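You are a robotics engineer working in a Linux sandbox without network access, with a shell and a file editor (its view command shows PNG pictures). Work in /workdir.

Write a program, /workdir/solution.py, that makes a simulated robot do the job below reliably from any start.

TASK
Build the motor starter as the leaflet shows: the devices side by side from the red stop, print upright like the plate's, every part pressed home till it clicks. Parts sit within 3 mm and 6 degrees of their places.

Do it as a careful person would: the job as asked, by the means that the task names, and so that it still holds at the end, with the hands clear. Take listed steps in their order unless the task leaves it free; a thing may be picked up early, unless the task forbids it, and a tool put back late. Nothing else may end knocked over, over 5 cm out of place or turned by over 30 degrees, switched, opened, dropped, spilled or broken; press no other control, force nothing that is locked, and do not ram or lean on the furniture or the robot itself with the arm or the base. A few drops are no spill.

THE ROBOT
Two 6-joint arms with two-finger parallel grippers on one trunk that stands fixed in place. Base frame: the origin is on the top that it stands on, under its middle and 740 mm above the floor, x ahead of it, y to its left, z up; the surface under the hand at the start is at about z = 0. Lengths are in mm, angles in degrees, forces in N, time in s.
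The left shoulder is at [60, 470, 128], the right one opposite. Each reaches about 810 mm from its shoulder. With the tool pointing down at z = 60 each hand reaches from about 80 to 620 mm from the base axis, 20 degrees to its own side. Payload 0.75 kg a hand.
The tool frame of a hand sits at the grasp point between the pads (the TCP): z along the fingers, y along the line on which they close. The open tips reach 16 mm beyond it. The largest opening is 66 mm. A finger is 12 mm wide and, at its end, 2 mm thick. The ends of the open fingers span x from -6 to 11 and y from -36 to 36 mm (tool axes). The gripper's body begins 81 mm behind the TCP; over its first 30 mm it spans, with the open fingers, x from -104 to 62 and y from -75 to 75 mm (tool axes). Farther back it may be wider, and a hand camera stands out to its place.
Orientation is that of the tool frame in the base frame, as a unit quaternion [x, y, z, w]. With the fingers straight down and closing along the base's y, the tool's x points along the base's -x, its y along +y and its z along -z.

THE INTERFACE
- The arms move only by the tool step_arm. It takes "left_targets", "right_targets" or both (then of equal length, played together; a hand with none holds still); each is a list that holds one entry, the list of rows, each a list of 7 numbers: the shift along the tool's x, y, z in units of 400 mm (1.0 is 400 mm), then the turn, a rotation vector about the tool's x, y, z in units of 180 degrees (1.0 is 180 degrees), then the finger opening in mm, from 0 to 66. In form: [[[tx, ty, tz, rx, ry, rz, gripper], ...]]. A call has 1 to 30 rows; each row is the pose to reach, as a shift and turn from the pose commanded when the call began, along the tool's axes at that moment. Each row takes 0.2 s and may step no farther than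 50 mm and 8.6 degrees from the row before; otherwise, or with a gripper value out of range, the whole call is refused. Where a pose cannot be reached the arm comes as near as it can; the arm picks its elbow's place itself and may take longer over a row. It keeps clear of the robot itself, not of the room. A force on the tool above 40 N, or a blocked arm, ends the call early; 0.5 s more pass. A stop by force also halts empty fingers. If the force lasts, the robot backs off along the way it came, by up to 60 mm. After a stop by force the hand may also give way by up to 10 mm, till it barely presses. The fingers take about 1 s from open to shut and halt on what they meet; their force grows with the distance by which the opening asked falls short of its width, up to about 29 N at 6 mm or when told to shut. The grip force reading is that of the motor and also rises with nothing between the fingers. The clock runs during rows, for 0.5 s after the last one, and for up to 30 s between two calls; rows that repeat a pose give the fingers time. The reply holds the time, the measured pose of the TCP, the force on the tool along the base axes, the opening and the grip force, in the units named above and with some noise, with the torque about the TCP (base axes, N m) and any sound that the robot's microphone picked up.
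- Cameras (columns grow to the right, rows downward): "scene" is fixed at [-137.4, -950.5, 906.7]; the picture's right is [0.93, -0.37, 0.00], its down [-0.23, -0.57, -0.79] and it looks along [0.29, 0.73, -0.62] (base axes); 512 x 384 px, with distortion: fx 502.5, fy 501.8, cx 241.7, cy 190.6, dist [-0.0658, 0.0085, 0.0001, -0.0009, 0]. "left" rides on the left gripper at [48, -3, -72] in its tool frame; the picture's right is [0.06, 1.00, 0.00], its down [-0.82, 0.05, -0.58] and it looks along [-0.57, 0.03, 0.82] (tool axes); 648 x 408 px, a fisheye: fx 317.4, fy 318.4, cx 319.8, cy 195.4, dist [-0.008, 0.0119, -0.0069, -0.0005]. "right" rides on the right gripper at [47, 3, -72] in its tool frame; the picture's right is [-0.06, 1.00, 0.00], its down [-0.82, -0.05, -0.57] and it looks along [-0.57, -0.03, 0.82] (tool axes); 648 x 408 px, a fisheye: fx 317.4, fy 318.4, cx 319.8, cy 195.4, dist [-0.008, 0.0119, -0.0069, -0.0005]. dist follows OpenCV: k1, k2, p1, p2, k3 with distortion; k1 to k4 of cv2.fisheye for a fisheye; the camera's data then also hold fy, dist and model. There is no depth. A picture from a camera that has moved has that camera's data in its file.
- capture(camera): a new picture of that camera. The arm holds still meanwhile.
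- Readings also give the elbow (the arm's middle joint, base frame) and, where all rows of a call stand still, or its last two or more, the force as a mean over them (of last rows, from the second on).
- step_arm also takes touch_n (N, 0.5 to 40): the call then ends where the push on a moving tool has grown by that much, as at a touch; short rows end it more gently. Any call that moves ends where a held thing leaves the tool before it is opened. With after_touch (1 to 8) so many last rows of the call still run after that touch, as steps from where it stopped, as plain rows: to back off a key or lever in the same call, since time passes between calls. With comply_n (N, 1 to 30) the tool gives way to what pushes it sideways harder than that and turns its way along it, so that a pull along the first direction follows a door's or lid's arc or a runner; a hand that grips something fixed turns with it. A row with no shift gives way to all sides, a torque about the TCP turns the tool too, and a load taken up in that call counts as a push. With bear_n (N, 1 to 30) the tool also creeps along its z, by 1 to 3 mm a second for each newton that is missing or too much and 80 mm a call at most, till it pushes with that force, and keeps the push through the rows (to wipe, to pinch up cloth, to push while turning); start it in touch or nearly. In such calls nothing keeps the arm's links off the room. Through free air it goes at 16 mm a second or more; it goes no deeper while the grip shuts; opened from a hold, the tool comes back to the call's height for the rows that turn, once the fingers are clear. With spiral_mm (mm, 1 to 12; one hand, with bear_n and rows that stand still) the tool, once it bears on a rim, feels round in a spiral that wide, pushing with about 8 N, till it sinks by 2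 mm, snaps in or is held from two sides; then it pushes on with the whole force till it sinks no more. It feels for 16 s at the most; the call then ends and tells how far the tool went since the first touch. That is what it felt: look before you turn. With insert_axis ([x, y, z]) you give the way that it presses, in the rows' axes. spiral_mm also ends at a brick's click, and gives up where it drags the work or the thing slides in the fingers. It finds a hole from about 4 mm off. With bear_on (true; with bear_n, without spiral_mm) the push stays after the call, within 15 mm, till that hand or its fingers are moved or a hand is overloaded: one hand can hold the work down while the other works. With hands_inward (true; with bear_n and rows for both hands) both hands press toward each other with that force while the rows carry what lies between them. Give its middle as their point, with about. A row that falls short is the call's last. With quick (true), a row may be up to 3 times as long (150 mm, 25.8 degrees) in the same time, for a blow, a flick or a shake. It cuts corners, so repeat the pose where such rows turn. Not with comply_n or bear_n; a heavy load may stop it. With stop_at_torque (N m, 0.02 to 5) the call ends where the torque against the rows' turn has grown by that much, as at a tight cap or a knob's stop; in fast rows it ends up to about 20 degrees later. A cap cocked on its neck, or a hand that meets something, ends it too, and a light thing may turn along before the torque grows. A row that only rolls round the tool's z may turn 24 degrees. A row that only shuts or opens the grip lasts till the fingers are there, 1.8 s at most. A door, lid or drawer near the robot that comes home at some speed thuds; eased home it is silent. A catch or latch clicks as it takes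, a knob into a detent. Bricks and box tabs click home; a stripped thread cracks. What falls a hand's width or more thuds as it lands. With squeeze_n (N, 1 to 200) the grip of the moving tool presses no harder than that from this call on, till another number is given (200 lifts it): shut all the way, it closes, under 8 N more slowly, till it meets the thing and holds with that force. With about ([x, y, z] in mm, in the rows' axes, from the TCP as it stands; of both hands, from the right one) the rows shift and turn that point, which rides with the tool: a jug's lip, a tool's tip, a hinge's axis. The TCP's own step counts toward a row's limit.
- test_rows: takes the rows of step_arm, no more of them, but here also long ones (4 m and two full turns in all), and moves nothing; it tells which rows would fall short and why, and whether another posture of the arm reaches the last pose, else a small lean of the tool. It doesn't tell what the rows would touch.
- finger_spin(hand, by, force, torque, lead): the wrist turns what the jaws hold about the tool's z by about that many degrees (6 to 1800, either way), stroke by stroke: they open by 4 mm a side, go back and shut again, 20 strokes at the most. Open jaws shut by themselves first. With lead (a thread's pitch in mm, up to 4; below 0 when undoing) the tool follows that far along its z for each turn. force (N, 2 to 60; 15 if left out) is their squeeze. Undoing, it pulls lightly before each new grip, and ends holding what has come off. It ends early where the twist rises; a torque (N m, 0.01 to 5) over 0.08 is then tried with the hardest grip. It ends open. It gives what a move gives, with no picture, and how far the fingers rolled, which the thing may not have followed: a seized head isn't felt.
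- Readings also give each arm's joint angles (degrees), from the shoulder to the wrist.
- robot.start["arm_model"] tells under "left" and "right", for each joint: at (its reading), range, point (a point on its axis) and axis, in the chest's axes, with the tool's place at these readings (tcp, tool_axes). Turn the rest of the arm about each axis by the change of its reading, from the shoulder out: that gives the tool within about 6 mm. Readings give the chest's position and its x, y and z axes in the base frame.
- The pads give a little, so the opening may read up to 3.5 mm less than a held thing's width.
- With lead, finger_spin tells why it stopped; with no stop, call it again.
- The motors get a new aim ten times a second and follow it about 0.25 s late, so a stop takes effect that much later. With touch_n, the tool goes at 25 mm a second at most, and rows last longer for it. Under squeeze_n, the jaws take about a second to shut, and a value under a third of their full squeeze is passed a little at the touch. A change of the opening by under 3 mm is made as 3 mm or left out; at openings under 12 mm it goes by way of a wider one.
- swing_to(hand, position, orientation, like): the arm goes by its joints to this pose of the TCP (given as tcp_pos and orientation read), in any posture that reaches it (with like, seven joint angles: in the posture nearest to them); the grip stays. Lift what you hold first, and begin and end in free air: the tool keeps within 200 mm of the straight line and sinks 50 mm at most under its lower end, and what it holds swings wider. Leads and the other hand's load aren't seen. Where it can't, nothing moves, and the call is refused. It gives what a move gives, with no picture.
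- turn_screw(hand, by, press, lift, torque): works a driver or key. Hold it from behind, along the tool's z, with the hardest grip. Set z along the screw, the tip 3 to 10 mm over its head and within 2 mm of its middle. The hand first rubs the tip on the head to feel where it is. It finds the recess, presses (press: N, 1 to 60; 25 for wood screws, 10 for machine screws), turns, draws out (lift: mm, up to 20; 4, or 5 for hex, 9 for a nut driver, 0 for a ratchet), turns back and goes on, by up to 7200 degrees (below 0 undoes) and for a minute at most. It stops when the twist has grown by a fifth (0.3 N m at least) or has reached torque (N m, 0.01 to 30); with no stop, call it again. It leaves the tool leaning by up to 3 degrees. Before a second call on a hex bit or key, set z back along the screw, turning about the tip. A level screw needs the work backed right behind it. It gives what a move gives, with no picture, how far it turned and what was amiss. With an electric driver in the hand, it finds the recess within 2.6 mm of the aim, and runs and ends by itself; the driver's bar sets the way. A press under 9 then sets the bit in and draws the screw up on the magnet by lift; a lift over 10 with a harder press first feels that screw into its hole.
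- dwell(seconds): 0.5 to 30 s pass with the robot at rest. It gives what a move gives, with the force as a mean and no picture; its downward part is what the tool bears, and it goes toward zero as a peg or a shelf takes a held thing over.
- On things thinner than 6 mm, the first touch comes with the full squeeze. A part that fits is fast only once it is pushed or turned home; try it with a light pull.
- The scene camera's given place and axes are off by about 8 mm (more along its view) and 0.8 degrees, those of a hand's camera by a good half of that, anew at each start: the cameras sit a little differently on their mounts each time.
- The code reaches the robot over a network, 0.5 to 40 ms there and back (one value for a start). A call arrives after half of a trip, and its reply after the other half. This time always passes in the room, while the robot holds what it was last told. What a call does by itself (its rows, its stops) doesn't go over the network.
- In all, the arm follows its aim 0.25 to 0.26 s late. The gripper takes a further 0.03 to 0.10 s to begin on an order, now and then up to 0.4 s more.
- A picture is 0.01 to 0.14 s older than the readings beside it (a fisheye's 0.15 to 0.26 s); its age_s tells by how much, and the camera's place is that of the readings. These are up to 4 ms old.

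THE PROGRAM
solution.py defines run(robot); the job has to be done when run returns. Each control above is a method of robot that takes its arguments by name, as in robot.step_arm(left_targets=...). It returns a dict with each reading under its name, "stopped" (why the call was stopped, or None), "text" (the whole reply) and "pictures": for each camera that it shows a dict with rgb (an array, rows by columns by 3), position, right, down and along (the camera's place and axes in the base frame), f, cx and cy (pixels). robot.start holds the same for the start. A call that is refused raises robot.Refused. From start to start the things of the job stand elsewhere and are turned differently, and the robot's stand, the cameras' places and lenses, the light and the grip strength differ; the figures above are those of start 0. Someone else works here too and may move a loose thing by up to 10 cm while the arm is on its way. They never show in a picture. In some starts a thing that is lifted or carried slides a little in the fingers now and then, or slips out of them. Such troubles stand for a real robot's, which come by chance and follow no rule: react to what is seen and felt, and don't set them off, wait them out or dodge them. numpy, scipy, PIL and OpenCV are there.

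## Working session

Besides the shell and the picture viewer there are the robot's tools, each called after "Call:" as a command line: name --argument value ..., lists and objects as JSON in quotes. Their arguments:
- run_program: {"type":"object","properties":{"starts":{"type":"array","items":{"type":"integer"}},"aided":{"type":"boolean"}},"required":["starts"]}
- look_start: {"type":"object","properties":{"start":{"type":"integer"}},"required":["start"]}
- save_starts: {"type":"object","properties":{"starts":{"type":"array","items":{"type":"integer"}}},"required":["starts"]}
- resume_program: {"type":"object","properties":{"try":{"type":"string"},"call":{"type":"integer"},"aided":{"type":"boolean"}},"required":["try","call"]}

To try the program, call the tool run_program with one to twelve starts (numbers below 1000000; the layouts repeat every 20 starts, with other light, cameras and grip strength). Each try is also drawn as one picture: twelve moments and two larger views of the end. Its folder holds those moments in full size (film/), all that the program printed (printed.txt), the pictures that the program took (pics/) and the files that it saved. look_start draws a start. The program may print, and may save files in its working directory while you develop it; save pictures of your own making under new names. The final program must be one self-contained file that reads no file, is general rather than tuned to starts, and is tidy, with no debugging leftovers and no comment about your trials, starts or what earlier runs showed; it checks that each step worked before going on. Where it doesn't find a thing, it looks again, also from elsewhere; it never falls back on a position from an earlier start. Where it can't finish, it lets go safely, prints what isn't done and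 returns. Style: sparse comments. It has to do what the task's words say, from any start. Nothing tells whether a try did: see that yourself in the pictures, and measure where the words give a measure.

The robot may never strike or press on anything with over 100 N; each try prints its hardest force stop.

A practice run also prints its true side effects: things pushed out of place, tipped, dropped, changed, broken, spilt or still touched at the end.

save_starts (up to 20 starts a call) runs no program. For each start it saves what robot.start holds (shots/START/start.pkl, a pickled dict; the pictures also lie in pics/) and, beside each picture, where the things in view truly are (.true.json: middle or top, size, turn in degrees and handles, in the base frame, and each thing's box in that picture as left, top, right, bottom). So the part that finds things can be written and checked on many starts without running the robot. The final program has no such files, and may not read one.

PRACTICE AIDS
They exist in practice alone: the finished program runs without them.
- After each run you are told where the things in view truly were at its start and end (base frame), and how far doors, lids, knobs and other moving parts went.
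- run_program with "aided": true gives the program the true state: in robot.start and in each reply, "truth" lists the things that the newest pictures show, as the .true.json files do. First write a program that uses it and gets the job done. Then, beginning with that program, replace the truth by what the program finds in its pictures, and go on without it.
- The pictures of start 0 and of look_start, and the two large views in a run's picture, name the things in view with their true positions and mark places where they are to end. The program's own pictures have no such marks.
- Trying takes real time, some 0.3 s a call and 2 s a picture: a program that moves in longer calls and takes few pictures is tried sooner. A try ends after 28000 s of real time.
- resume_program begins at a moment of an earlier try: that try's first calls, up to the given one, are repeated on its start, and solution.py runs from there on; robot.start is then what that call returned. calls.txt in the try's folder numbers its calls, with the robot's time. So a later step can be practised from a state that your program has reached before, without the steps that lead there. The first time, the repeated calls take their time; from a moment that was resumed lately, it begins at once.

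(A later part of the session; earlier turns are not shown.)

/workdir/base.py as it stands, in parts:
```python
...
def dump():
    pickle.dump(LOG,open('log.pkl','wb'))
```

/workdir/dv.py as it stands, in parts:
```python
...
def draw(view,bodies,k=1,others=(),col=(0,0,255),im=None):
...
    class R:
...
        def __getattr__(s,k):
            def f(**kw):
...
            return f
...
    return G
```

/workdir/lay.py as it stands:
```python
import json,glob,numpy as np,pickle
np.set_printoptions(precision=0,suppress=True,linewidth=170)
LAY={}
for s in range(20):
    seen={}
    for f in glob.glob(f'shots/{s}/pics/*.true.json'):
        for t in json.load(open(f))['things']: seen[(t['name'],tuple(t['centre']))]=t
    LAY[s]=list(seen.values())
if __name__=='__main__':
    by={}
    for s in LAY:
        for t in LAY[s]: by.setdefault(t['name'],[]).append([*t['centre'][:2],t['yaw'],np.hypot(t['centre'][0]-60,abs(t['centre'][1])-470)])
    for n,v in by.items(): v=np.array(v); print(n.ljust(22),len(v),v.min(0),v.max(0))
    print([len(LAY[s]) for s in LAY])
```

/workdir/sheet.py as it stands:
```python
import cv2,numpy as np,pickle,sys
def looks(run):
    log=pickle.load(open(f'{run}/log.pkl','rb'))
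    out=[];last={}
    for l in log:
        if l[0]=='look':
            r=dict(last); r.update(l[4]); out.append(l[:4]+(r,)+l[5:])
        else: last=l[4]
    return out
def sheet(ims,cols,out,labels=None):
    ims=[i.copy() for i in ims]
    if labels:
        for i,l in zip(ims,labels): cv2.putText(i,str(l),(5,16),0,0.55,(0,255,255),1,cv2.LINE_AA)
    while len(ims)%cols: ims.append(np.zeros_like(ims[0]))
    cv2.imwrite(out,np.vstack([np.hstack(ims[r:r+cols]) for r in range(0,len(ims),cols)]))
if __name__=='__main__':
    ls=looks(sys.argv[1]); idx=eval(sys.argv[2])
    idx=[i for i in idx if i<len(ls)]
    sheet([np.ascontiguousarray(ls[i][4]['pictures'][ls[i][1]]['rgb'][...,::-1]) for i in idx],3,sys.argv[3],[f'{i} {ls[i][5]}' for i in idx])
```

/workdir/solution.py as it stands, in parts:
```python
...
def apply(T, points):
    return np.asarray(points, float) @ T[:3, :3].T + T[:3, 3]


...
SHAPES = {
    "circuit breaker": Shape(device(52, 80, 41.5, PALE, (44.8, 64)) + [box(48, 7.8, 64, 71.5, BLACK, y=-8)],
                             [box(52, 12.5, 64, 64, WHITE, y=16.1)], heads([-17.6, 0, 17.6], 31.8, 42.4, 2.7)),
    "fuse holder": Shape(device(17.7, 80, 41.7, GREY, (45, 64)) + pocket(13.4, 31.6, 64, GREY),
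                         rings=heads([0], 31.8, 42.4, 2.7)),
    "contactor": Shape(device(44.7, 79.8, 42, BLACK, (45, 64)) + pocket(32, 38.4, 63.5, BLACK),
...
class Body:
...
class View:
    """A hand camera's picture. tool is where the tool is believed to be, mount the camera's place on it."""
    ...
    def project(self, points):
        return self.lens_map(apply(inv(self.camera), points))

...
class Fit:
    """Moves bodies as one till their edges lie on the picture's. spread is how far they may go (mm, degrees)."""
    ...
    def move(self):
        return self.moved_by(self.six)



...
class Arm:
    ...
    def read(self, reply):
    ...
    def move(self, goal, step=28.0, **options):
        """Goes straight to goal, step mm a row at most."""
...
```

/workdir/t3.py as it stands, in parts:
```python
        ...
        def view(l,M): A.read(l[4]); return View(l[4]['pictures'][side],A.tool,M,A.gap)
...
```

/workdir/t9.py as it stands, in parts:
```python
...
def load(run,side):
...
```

Call:
run_program --starts '[0,1,2,3]' --aided true

```text
start 0: the program ran to its end; ended at 719 s after 409 calls; force stops 0; side effects: none; picture: runs/010_start0/film.png
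truly, at the start (base frame, mm): circuit breaker middle [240.0, 358.0, 44.0], turned -87.0 degrees; fuse holder middle [240.0, 283.0, 43.0], turned -94.0 degrees; rail contactor middle [240.0, 212.0, 42.0], turned -88.0 degrees; blue timer middle [370.0, 369.0, 42.0], turned -92.0 degrees; relay socket middle [370.0, 307.0, 27.0], turned -85.0 degrees; grey terminal middle [237.0, -243.0, 31.0], turned -93.0 degrees; grey terminal middle [232.0, -295.0, 31.0], turned -100.0 degrees; grey terminal middle [226.0, -346.0, 31.0], turned -94.0 degrees; blue terminal middle [221.0, -400.0, 31.0], turned -98.0 degrees; earth terminal middle [322.0, -252.0, 31.0], turned -91.0 degrees; end stop middle [316.0, -307.0, 27.0], turned -93.0 degrees; fuse carrier middle [310.0, -366.0, 19.0], turned -92.0 degrees; auxiliary block middle [370.0, 225.0, 20.0], turned -86.0 degrees; orange relay middle [401.0, -291.0, 25.0], turned -92.0 degrees; yellow marker middle [392.0, -375.0, 19.0], turned -92.0 degrees; mounting plate middle [270.0, -25.0, 24.0], turned -90.0 degrees
truly, at the end (base frame, mm): circuit breaker middle [270.0, 68.0, 49.0], turned -90.0 degrees; fuse holder middle [270.0, 33.0, 48.0], turned -90.0 degrees; rail contactor middle [270.0, 1.0, 47.0], turned -90.0 degrees; blue timer middle [270.0, -32.0, 47.0], turned -90.0 degrees; relay socket middle [270.0, -55.0, 32.0], turned -90.0 degrees; grey terminal middle [270.0, -88.0, 36.0], turned -90.0 degrees; grey terminal middle [270.0, -75.0, 36.0], turned -90.0 degrees; grey terminal middle [270.0, -100.0, 36.0], turned -90.0 degrees; blue terminal middle [270.0, -113.0, 36.0], turned -90.0 degrees; earth terminal middle [270.0, -125.0, 36.0], turned -90.0 degrees; end stop middle [270.0, -139.0, 32.0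], turned -90.0 degrees; fuse carrier middle [270.0, 33.0, 89.0], turned -90.0 degrees; auxiliary block middle [270.0, 1.0, 90.0], turned -90.0 degrees; terminal kit board middle [309.0, -331.0, 4.0], turned -96.0 degrees; switchgear kit board middle [308.0, 287.0, 4.0], turned -90.0 degrees; mounting plate middle [270.0, -25.0, 24.0], turned -90.0 degrees
[ 0.6 -0.5  1.9] plate [-2.1 -0.8  0.4 -0.1 -0.1  0.1] 0.51 on [ 1.6  0.2  8.9 -0.4  0.3  0.2] [([270.0, 0.0, 99.0], -90.0, 4)]
   trim [ 0.4  0.3  9.2 -0.4  0.7 -0.2] [-0.2  2.2 -2.4]  None
   down [ 1.4  0.9  2.6 -0.5  1.   0.1] [ 0.  -0.1  2.3]  None
   6 [ 1.5  0.8  1.8 -0.6  1.   0.1] [-1.6  4.4  6.4]  None
   12 [ 3.2  1.1  1.3 -0.4  0.6 -0. ] [ 0.8 -2.1 13.4]  None
   18 [ 1.1  0.2 -0.7 -0.6  1.2  0. ] [-3.9 10.  18.6] snap, snap None
AFTER auxiliary block snap, snap 24 1 [([270.0, 1.0, 47.0], -90.0, 0), ([270.0, 1.0, 90.0], -90.0, 0)] 
relay seen 0.94 [ 406.1 -286.3    9.4] 362
relay seen 0.99 [ 405.3 -285.4    8.6] 364
 at grip [ 0.3 -1.1 -3.1] [ 0.8  0.3 -0.1] None
 gap 26.9 
  held [-0.4  0.1 -1.3  0.3  0.4 -0.1] 0.74 
  held [-0.2  0.1 -1.2  0.3  0.1 -0.2] 0.73 miss [ 1.8  0.1 -0.8] plate [ 1.7  1.3  1.3  0.6 -0.1 -0.1] 0.52 on [-1.4 -2.4 61.6 -0.6 -0.   0.1] [([268.0, -54.0, 125.0], -90.0, 0)]
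  held [-0.1  0.2 -2.3  0.4 -3.1 -0.5] 0.53 miss [0.6 1.1 0.5] plate [-0.5 -0.3 -0.2  0.   0.2  0. ] 0.49 on [ 1.6 -0.2  9.7 -0.2 -3.5 -0.3] [([270.0, -57.0, 75.0], -90.0, 0)]
   trim [-0.6  0.3  9.5 -0.  -3.  -0.2] [-0.5 -3.  -0.9]  None
   down [-0.4  0.1  1.1 -0.3 -3.7  0. ] [-2.3 -3.8 -1. ]  None
   6 [-0.1 -0.4 -1.3 -0.4 -3.8  0. ] [-1.9 -4.1  5.1]  None
   12 [-0.3 -0.4 -1.5 -0.4 -3.8  0. ] [-1.1 -3.  15.4]  None
   18 [-0.1 -0.4 -2.6 -0.4 -3.8  0. ] [-1.1 -2.8 19.7] snap None
AFTER relay snap 24 -54.5 [([270.0, -55.0, 32.0], -90.0, 0), ([270.0, -55.0, 63.0], -90.0, 0)] 
marker seen 0.98 [ 398.  -371.8    8.6] 387
marker seen 1.0 [ 397.1 -370.9    8.3] 389
 at grip [-1.  -0.1 -3. ] [-0.3 -0.2 -0.6] None
 gap 26.9 
  held [-1.5  0.  -3.1  0.  -1.3  0.2] 0.53 
  held [-0.5  0.  -1.   0.  -1.5  0.2] 0.62 miss [2.6 0.2 0.8] plate [1.5 0.4 0.2 0.5 0.1 0. ] 0.48 on [-0.4 -2.4 63.1 -0.6 -0.7  0. ] [([268.0, -139.0, 120.0], -90.0, 0)]
  held [-1.8  0.  -4.   0.  -2.   0.2] 0.49 miss [-1.2  1.6  0.4] plate [-0.9 -0.4  0.3 -0.1 -0.1  0. ] 0.49 on [ 1.2  1.6  7.4  0.1 -0.6 -0.1] [([272.0, -142.0, 67.0], -90.0, 1)]
   trim [-0.6  0.2  9.3 -0.2 -0.   0.1] [ 1.7  1.4 -1. ]  None
   down [-0.2  0.1  0.8 -0.6 -0.8 -0.1] [-0.2  1.4 -0.2]  None
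   6 [-0.4  0.1  0.6 -0.6 -0.8 -0. ] [-0.1  0.1  6.4]  None
   12 [-1.4 -0.6 -2.4 -0.6 -0.8  0.1] [ 2.2  2.4 10.9]  None
   18 [-1.9 -0.3 -3.3 -0.5 -0.7  0.1] [ 1.9  1.9 19.7] snap None
AFTER marker snap 24 -138.5 [([270.0, -139.0, 32.0], -90.0, 0), ([270.0, -139.0, 57.0], -90.0, 0)]

start 1: the program crashed; ended at 608 s after 341 calls; force stops 0; side effects: none; picture: runs/010_start1/film.png
truly, at the start (base frame, mm): circuit breaker middle [188.0, 358.0, 44.0], turned -80.0 degrees; fuse holder middle [197.0, 284.0, 43.0], turned -87.0 degrees; rail contactor middle [205.0, 213.0, 42.0], turned -81.0 degrees; blue timer middle [316.0, 385.0, 42.0], turned -85.0 degrees; relay socket middle [323.0, 324.0, 27.0], turned -78.0 degrees; grey terminal middle [240.0, -246.0, 31.0], turned -89.0 degrees; grey terminal middle [238.0, -298.0, 31.0], turned -96.0 degrees; grey terminal middle [235.0, -350.0, 31.0], turned -90.0 degrees; blue terminal middle [233.0, -404.0, 31.0], turned -94.0 degrees; earth terminal middle [325.0, -250.0, 31.0], turned -87.0 degrees; end stop middle [322.0, -305.0, 27.0], turned -89.0 degrees; fuse carrier middle [320.0, -365.0, 19.0], turned -88.0 degrees; auxiliary block middle [333.0, 242.0, 20.0], turned -79.0 degrees; orange relay middle [406.0, -283.0, 25.0], turned -88.0 degrees; yellow marker middle [403.0, -368.0, 19.0], turned -88.0 degrees; mounting plate middle [270.0, -25.0, 24.0], turned -90.0 degrees
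truly, at the end (base frame, mm): circuit breaker middle [270.0, 68.0, 49.0], turned -90.0 degrees; fuse holder middle [270.0, 33.0, 48.0], turned -90.0 degrees; rail contactor middle [270.0, 1.0, 47.0], turned -90.0 degrees; blue timer middle [270.0, -32.0, 47.0], turned -90.0 degrees; relay socket middle [270.0, -55.0, 32.0], turned -90.0 degrees; grey terminal middle [270.0, -100.0, 36.0], turned -90.0 degrees; grey terminal middle [270.0, -88.0, 36.0], turned -90.0 degrees; grey terminal middle [270.0, -75.0, 36.0], turned -90.0 degrees; blue terminal middle [270.0, -113.0, 36.0], turned -90.0 degrees; earth terminal middle [270.0, -125.0, 36.0], turned -90.0 degrees; end stop middle [270.0, -139.0, 32.0], turned -90.0 degrees; fuse carrier middle [270.0, 33.0, 89.0], turned -90.0 degrees; auxiliary block middle [333.0, 242.0, 20.0], turned -79.0 degrees; mounting plate middle [270.0, -25.0, 24.0], turned -90.0 degrees; switchgear kit board middle [264.0, 296.0, 4.0], turned -83.0 degrees; motor starter leaflet middle [555.0, 26.0, 133.0], turned -88.0 degrees
0, -146.0, 78.0], -90.0, 0)]
  held [-0.2 -0.4 -1.7 -0.6 -0.5  0.1] 0.48 miss [ 0.8 -1.4 -0.3] plate [-0.1  0.2  0.3 -0.  -0.1 -0. ] 0.48 on [ 3.8 -1.  14.1  0.1  0.2  0.3] [([269.0, -143.0, 47.0], -90.0, 1)]
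  held [-0.2 -0.4 -1.6 -0.6 -0.4  0.1] 0.5 miss [ 0.5  0.3 -0.7] plate [-0.  -0.4 -0.  -0.1  0.   0.2] 0.51 on [ 0.9 -0.  10.8  0.1  0.2  0.1] [([270.0, -140.0, 44.0], -90.0, 1)]
   trim [ 0.4 -0.2 11.2  0.1  0.3 -0.3] [-0.2 -1.3 -1.8]  None
   down [-0.1 -0.3  0.1 -0.4 -0.3 -0. ] [-1.4 -2.5 -0.7]  None
   6 [-0.4 -0.2  0.  -0.4 -0.2 -0.1] [-0.3 -1.3  7.7]  None
   12 [-0.4 -0.2 -0.  -0.4 -0.2 -0.1] [-1.  -2.8 14. ]  None
   18 [-0.1  0.  -0.7 -0.4 -0.3 -0.1] [ 0.7  0.2 20. ] snap None
AFTER end stop snap 24 -138.5 [([270.0, -139.0, 32.0], -90.0, 0)] 
fuse carrier seen 0.89 [ 327.2 -358.1    8.4] 320
fuse carrier seen 0.86 [ 326.8 -357.4    8.5] 322
 at grip [ 0.2  0.3 -1.9] [-0.3 -0.6 -0.5] None
 gap 28.8 
  held [-0.1 -0.3 -1.2 -0.1  0.7 -0.3] 0.79 
  held [ 0.1 -0.5 -1.  -0.   0.6  0.1] 0.66 miss [ 0.6 -0.7 -2.8] plate [ 1.4 -1.6 -0.4 -0.1  0.3  0. ] 0.57 on [-3.7  1.5 33.2  1.7  3.3  0.4] [([271.0, 34.0, 122.0], -90.0, 3)]
  held [ 0.2 -0.4 -0.8  0.   0.6  0. ] 0.84 miss [-1.  -0.1 -3.5] plate [ 0.2 -0.   0.  -0.1 -0.   0.1] 0.59 on [-0.1  1.1 14.6  0.1  0.3 -0.3] [([271.0, 31.0, 103.0], -90.0, 1)]
   trim [-1.9  1.  11.8 -0.4 -0.1  0.3] [1.4 3.3 0.8]  None
   down [-1.6  0.2  1.8 -1.  -1.1 -0. ] [ 0.8  2.4 -0.3]  None
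   6 [-2.2  0.4  1.1 -0.9 -0.9 -0. ] [-2.  -5.5  5.7]  None
   12 [-2.2  0.3  0.9 -1.1 -1.  -0.1] [ -4.8 -10.8  10.9]  None
   18 [-1.7 -0.1  0.1 -1.2 -1.3 -0. ] [-2.2 -6.1 18.2] snap None









































Traceback (most recent call last):
  File "solution.py", line 841, in run
    try: job(S)
         ~~~^^^
  File "solution.py", line 834, in job
    H.set_opening(min(66,w+12)); H.move(shifted(H.tool,(0,0,50)),step=15); v=H.look()
                                 ~~~~~~^^^^^^^^^^^^^^^^^^^^^^^^^^^^^^^^^^
  File "solution.py", line 619, in move
    path.append(self.angles_for(between(start, goal, share), path[-1]))
                ~~~~~~~~~~~~~~~^^^^^^^^^^^^^^^^^^^^^^^^^^^^^^^^^^^^^^^
  File "solution.py", line 565, in angles_for
    raise Trouble("out of reach")
<run_path>.Trouble: out of reach

start 2: the program ran to its end; ended at 728 s after 415 calls; force stops 0; side effects: none; picture: runs/010_start2/film.png
truly, at the start (base frame, mm): circuit breaker middle [253.0, 336.0, 44.0], turned -86.0 degrees; fuse holder middle [254.0, 261.0, 43.0], turned -93.0 degrees; rail contactor middle [255.0, 190.0, 42.0], turned -87.0 degrees; blue timer middle [383.0, 349.0, 42.0], turned -91.0 degrees; relay socket middle [384.0, 287.0, 27.0], turned -84.0 degrees; grey terminal middle [208.0, -249.0, 31.0], turned -85.0 degrees; grey terminal middle [210.0, -301.0, 31.0], turned -92.0 degrees; grey terminal middle [212.0, -353.0, 31.0], turned -86.0 degrees; blue terminal middle [214.0, -407.0, 31.0], turned -90.0 degrees; earth terminal middle [293.0, -245.0, 31.0], turned -83.0 degrees; end stop middle [295.0, -300.0, 27.0], turned -85.0 degrees; fuse carrier middle [297.0, -360.0, 19.0], turned -84.0 degrees; auxiliary block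 middle [385.0, 205.0, 20.0], turned -85.0 degrees; orange relay middle [377.0, -272.0, 25.0], turned -84.0 degrees; yellow marker middle [380.0, -357.0, 19.0], turned -84.0 degrees; switchgear kit board middle [322.0, 267.0, 4.0], turned -89.0 degrees
truly, at the end (base frame, mm): circuit breaker middle [270.0, 68.0, 49.0], turned -90.0 degrees; fuse holder middle [270.0, 33.0, 48.0], turned -90.0 degrees; rail contactor middle [270.0, 1.0, 47.0], turned -90.0 degrees; blue timer middle [270.0, -32.0, 47.0], turned -90.0 degrees; relay socket middle [270.0, -55.0, 32.0], turned -90.0 degrees; grey terminal middle [270.0, -100.0, 36.0], turned -89.0 degrees; grey terminal middle [270.0, -75.0, 36.0], turned -90.0 degrees; grey terminal middle [270.0, -88.0, 36.0], turned -90.0 degrees; blue terminal middle [270.0, -113.0, 36.0], turned -90.0 degrees; earth terminal middle [270.0, -125.0, 36.0], turned -89.0 degrees; end stop middle [270.0, -139.0, 32.0], turned -90.0 degrees; fuse carrier middle [270.0, 33.0, 89.0], turned -90.0 degrees; auxiliary block middle [270.0, 1.0, 90.0], turned -90.0 degrees; orange relay middle [270.0, -55.0, 63.0], turned -90.0 degrees; yellow marker middle [270.0, -139.0, 57.0], turned -90.0 degrees; terminal kit board middle [291.0, -326.0, 4.0], turned -88.0 degrees
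iss [ 0.6 -1.1 -0.1] plate [ 0.2  0.1  0.1  0.  -0.  -0. ] 0.47 on [-1.3 -0.6 11.3  0.1  0.3  0.1] [([269.0, 1.0, 101.0], -90.0, 4)]
   trim [ 0.1  0.2 11.6  0.4 -0.1  0. ] [ 2.1 -5.   0.5]  None
   down [-0.1  0.1  2.3  0.2  0.7 -0.1] [-2.   4.6  0. ]  None
   6 [ 0.1  0.   1.3  0.2  0.8 -0.1] [-3.2  7.1  5.5]  None
   12 [ 0.2 -0.1  1.2  0.2  0.9 -0.1] [-3.4  6.1 13.4]  None
   18 [ 0.2 -0.   1.1  0.2  0.9 -0.1] [-2.9  6.6 19.6]  None
   24 [-0.4  0.1 -0.4  0.2  1.  -0. ] [ 2.1 -2.8 28.4] snap None
AFTER auxiliary block snap 30 1 [([270.0, 1.0, 47.0], -90.0, 0), ([270.0, 1.0, 90.0], -90.0, 0)] 
relay seen 0.94 [ 374.2 -276.9    9.7] 368
relay seen 0.95 [ 374.1 -276.7    9.9] 370
 at grip [ 0.9  0.7 -2.1] [-0.6 -0.  -0.4] None
 gap 26.8 
  held [-0.3  0.2 -3.1  0.1 -2.9 -0.1] 0.46 
  held [-0.1  0.2 -3.4  0.2 -3.6 -0.1] 0.49 miss [-0.1  1.2 -0.7] plate [ 0.3 -0.   0.9  0.3  0.2 -0. ] 0.45 on [ 0.9  0.4 61.5 -0.3 -1.   0.2] [([271.0, -57.0, 127.0], -90.0, 3)]
  held [ 0.1  0.4 -2.8  0.2 -3.5 -0.1] 0.48 miss [-0.4  0.1 -1.2] plate [-0.2  0.1  0.5  0.1  0.2 -0. ] 0.46 on [ 0.4  0.5 12.3 -0.  -0.1 -0.1] [([270.0, -57.0, 77.0], -90.0, 4)]
   trim [ 0.   0.2 11.6 -0.1 -0.1 -0.1] [-0.7 -0.6 -0.3]  None
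   down [ 0.2 -0.5 -0.7 -0.6 -0.8  0.1] [-2.1 -4.6 -2.7]  None
   6 [-0.1 -0.5 -1.4 -0.7 -0.8  0. ] [-0.3 -1.6  7.5]  None
   12 [-0.3 -0.5 -2.4 -0.7 -0.7 -0.1] [ 1.5  3.  15.1]  None
   18 [ 0.  -0.1 -3.1 -0.6 -0.7 -0.1] [ 1.2  2.6 22.7] snap None
AFTER relay snap 24 -54.5 [([270.0, -55.0, 32.0], -90.0, 0), ([270.0, -55.0, 63.0], -90.0, 0)] 
marker seen 0.95 [ 376.2 -361.3    8.9] 391
marker seen 0.98 [ 375.6 -361.9    9. ] 393
 at grip [-1.4 -0.4 -2.6] [ 0.3  0.  -0.6] None
 gap 26.8 
  held [-1.  -0.  -2.   0.1 -0.5  0.2] 0.62 
  held [-0.8 -0.  -1.7  0.1 -0.8  0.1] 0.65 miss [0.4 0.5 0.2] plate [ 0.1 -0.9  0.   0.3  0.4 -0.1] 0.45 on [ 0.2  0.7 62.  -0.2 -1.   0.1] [([271.0, -140.0, 119.0], -90.0, 0)]
  held [-1.1 -0.2 -2.6  0.1 -1.1 -0. ] 0.52 miss [ 0.7 -1.2 -0.5] plate [-0.9 -0.3  0.3  0.  -0.1 -0.2] 0.43 on [-0.7 -0.5 10.3 -0.2 -0.1  0. ] [([270.0, -139.0, 69.0], -90.0, 1)]
   trim [ 0.3  0.3 10.5  0.  -0.3  0.1] [ 1.7  0.8 -1. ]  None
   down [-0.1  0.2  0.8 -0.5 -1.   0.1] [-0.5 -1.4 -0.1]  None
   6 [-0.4  0.2 -1.  -0.6 -1.   0.1] [0.1 0.9 6.8]  None
   12 [-0.4 -0.2 -2.1 -0.7 -0.9  0.1] [-0.5  0.6 11.9] snap None
AFTER marker snap 18 -138.5 [([270.0, -139.0, 32.0], -90.0, 0), ([270.0, -139.0, 57.0], -90.0, 0)]

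start 3: the program ran to its end; ended at 135 s after 62 calls; force stops 0; side effects: none; picture: runs/010_start3/film.png
truly, at the start (base frame, mm): circuit breaker middle [243.0, 337.0, 44.0], turned -83.0 degrees; fuse holder middle [248.0, 262.0, 43.0], turned -90.0 degrees; rail contactor middle [253.0, 191.0, 42.0], turned -84.0 degrees; blue timer middle [372.0, 357.0, 42.0], turned -88.0 degrees; relay socket middle [376.0, 295.0, 27.0], turned -81.0 degrees; grey terminal middle [213.0, -244.0, 31.0], turned -90.0 degrees; grey terminal middle [210.0, -296.0, 31.0], turned -97.0 degrees; grey terminal middle [208.0, -347.0, 31.0], turned -91.0 degrees; blue terminal middle [205.0, -401.0, 31.0], turned -95.0 degrees; earth terminal middle [298.0, -248.0, 31.0], turned -88.0 degrees; end stop middle [295.0, -303.0, 27.0], turned -90.0 degrees; fuse carrier middle [292.0, -363.0, 19.0], turned -89.0 degrees; auxiliary block middle [382.0, 213.0, 20.0], turned -82.0 degrees; orange relay middle [379.0, -282.0, 25.0], turned -89.0 degrees; yellow marker middle [375.0, -367.0, 19.0], turned -89.0 degrees; mounting plate middle [270.0, -25.0, 24.0], turned -90.0 degrees
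truly, at the end (base frame, mm): circuit breaker middle [270.0, 69.0, 49.0], turned -90.0 degrees; fuse holder middle [250.0, 260.0, 43.0], turned -91.0 degrees; rail contactor middle [253.0, 191.0, 42.0], turned -84.0 degrees; blue timer middle [372.0, 357.0, 42.0], turned -88.0 degrees; relay socket middle [376.0, 295.0, 27.0], turned -81.0 degrees; grey terminal middle [213.0, -244.0, 31.0], turned -90.0 degrees; grey terminal middle [210.0, -296.0, 31.0], turned -97.0 degrees; grey terminal middle [208.0, -347.0, 31.0], turned -91.0 degrees; blue terminal middle [205.0, -401.0, 31.0], turned -95.0 degrees; earth terminal middle [298.0, -248.0, 31.0], turned -88.0 degrees; end stop middle [295.0, -303.0, 27.0], turned -90.0 degrees; fuse carrier middle [292.0, -363.0, 19.0], turned -89.0 degrees; auxiliary block middle [382.0, 213.0, 20.0], turned -82.0 degrees; orange relay middle [379.0, -282.0, 25.0], turned -89.0 degrees; yellow marker middle [375.0, -367.0, 19.0], turned -89.0 degrees; switchgear kit board middle [316.0, 271.0, 4.0], turned -86.0 degrees
[-0.   0.1 -0.6 -2.7  0.3 -0.3  0.   0.  -0.8] [278.9 -19. ]
[-0.   0.1 -0.5  0.7 -1.6  2.7 -0.   0.   2.1] [274.4 -21. ]
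circuit breaker seen 0.74 [245.8 342.3   8.4] 28
circuit breaker seen 0.66 [246.1 341.9   8.6] 30
 at grip [ 0.7 -0.1 -0.6] [ 0.7 -0.1 -0.6] None
 gap 44.6 
  held [ 1.2 -0.1 -0.8  0.  -1.1  0.3] 0.53 
  held [ 1.1 -0.3 -0.9 -0.2 -1.   0.2] 0.54 miss [ 2.  -1.5  1.2] plate [-0.5 -1.2  0.1 -0.1  0.  -0. ] 0.75 on [ 6.8 -1.1 83.6 -0.2  0.5  0.2] [([269.0, 61.0, 133.0], -90.0, 1)]
  held [ 1.1 -0.3 -0.8 -0.1 -1.   0.3] 0.55 miss [-0.8 -0.3 -0.7] plate [ 1.2  0.8  0.1 -0.  -0.3  0.6] 0.66 on [ 3.7 -0.  14.7  0.4  0.2 -0.6] [([270.0, 64.0, 64.0], -90.0, 1)]
  held [ 1.1 -0.2 -0.8 -0.1 -1.   0.3] 0.53 miss [-0.2 -1.2  2.9] plate [-1.  -0.2  0.1 -0.   0.  -0.3] 0.67 on [0.3 0.4 7.  0.  0.2 0.5] [([271.0, 68.0, 57.0], -90.0, 1)]
   trim [ 0.1  0.6  9.6  0.2  0.1 -0.1] [ 0.4 -1.9 -1.8]  None
   down [-0.2 -0.5  1.1 -0.2  0.7 -0.1] [-1.4  2.5 -2.7]  None
   6 [ 0.1 -0.3  0.7 -0.2  0.7 -0.1] [-1.5  2.6  3.8]  None
   12 [ 0.2 -0.3  0.7 -0.2  0.6 -0.1] [-0.9  1.8 10.2]  None
   18 [ 0.3 -0.2  0.3 -0.1  0.5 -0.1] [ 1.3 -2.8 18.1]  None
   24 [-0.5 -0.1 -0.4 -0.1  0.6 -0.1] [-1.3  3.4 20.8] snap None
AFTER circuit breaker snap 30 68.5 [([270.0, 69.0, 49.0], -90.0, 0)] 
fuse holder seen 0.62 [252.7 267.8   8.1] 55
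fuse holder seen 0.58 [252.6 267.5   8.3] 57
 at grip [ 0.5 -0.1 -0.7] [ 0.5 -0.1 -0.7] None
 gap 0.0 
DROPPED stopped in row 7 (left hand): the held thing left the tool; the commanded pose is now the measured one 0.0  [253.5 266.2 152.6] 60
```

```bash
cd /workdir && cat >> dv.py <<'E'
def replay(run,hook=None,code=None):
    """Runs a try's own program on its log; hook(kind, locals) sees every Fit."""
    st,log=pickle.load(open(f'/workdir/runs/{run}/log.pkl','rb')); it=iter(log)
    class R:
        start=st; Refused=RuntimeError; n=0; truth=[]
        def where(s,n): return []
        def __getattr__(s,k):
            def f(**kw):
                kk,_,r=next(it); s.n+=1; assert kk==k,(kk,k); s.truth=r.get('truth',s.truth); return r
            return f
    G={'print':lambda *a,**k:None}; exec(open(code or f'/workdir/runs/{run}/solution.py').read(),G); r=R()
    if hook: hook(G,r)
    try: G['job'](r)
    except (StopIteration,G['Trouble']): pass
    return G
E
cat > t11.py <<'E'
from dv import *
OUT=[]
for run in ('010_start0','010_start1','010_start2'):
    def hook(G,r):
        F=G['Fit']; names={id(v):k for k,v in G['SHAPES'].items()}; names[id(G['PLATE'])]='plate'; names[id(G['BOARD'])]='board'
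        def Fit2(view,bodies,others,pivot,spread,reaches=(10,5,3)):
            f=F(view,bodies,others,pivot,spread,reaches)
            if r.n>27: OUT.append(dict(run=run,n=r.n,pic=view.lens,tool=view.tool,mount=view.mount,gap=view.gap,bodies=[(names[id(b.shape)],f.move@b.T) for b in bodies],others=[(names[id(b.shape)],b.T) for b in others],held=pivot is view.tool,truth=r.truth,support=f.support))
            return f
        G['Fit']=Fit2
    replay(run,hook)
pickle.dump(OUT,open('tmp/fits.pkl','wb')); print(len(OUT))
E
python3 t11.py; cat > t12.py <<'E'
from dv import *
O=pickle.load(open('tmp/fits.pkl','rb')); ims=[]
for n in sys.argv[1].split(','):
    c=[o for o in O if o['held'] and o['bodies'][0][0]==n]; o=c[int(sys.argv[2])]
    v=View(o['pic'],o['tool'],o['mount'],o['gap']); b=Body(SHAPES[n],o['bodies'][0][1]); k=3
    f=Fit(v,[b],[],v.tool,(2,1,2,1,2,1),(4,3)); b.T=f.move@b.T
    m=v.project(apply(b.T,b.shape.bounds.mean(0)+(0,0,5))); x,y=int(m[0])-105,max(0,int(m[1])-80)
    g=lambda im:(255*(im/255.)**.6).astype(np.uint8)[y*k:(y+160)*k,x*k:(x+210)*k]
    ims.append(np.vstack([g(cv2.resize(np.ascontiguousarray(v.rgb[...,::-1]),None,fx=k,fy=k,interpolation=cv2.INTER_CUBIC)),g(draw(v,[b],k))]))
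sheet(ims,3,'tmp/a.png')
E
python3 t12.py "relay,marker,auxiliary block" 1
```

```text
360
```

View /workdir/tmp/a.png

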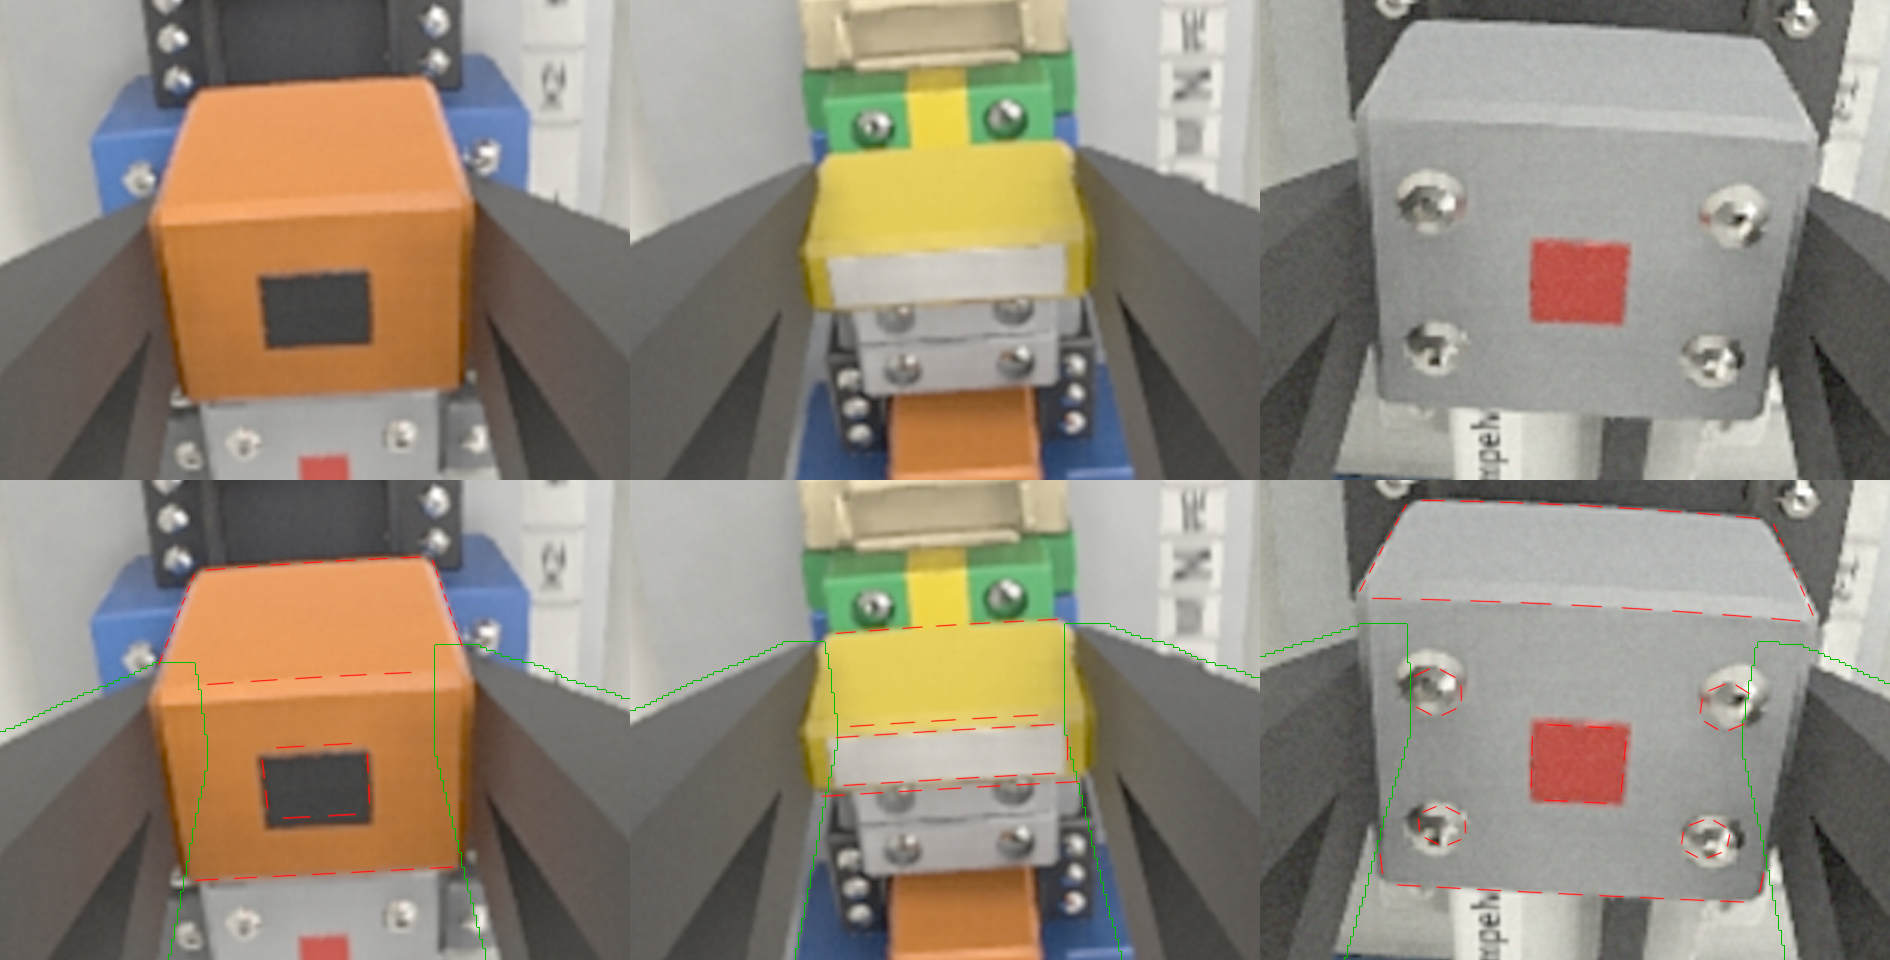

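```bash
cd /workdir && cat > t13.py <<'E'
from dv import *
O=pickle.load(open('tmp/fits.pkl','rb')); ims=[]
for n in sys.argv[1].split(','):
    c=[o for o in O if o['held'] and o['bodies'][0][0]==n]; o=c[int(sys.argv[2])]
    v=View(o['pic'],o['tool'],o['mount'],o['gap']); b=Body(SHAPES[n],o['bodies'][0][1])
    p=v.project(apply(b.T,b.shape.spots)); lo,hi=p.min(0)-8,p.max(0)+8; k=min(520/(hi-lo)[0],400/(hi-lo)[1]); m=(lo+hi)/2
    im=cv2.warpAffine(np.ascontiguousarray(v.rgb[...,::-1]),np.array([[k,0,260-k*m[0]],[0,k,200-k*m[1]]]),(520,400),flags=cv2.INTER_CUBIC)
    ims.append((255*(im/255.)**(.45 if n in('contactor','relay socket') else .8)).astype(np.uint8))
sheet(ims,3,'tmp/a.png')
E
python3 t13.py "fuse holder,contactor,timer,relay socket,grey terminal,earth terminal,end stop,fuse carrier,circuit breaker" 0; cp solution.py tmp/e7_solution.py
```

```text
(no output)
```

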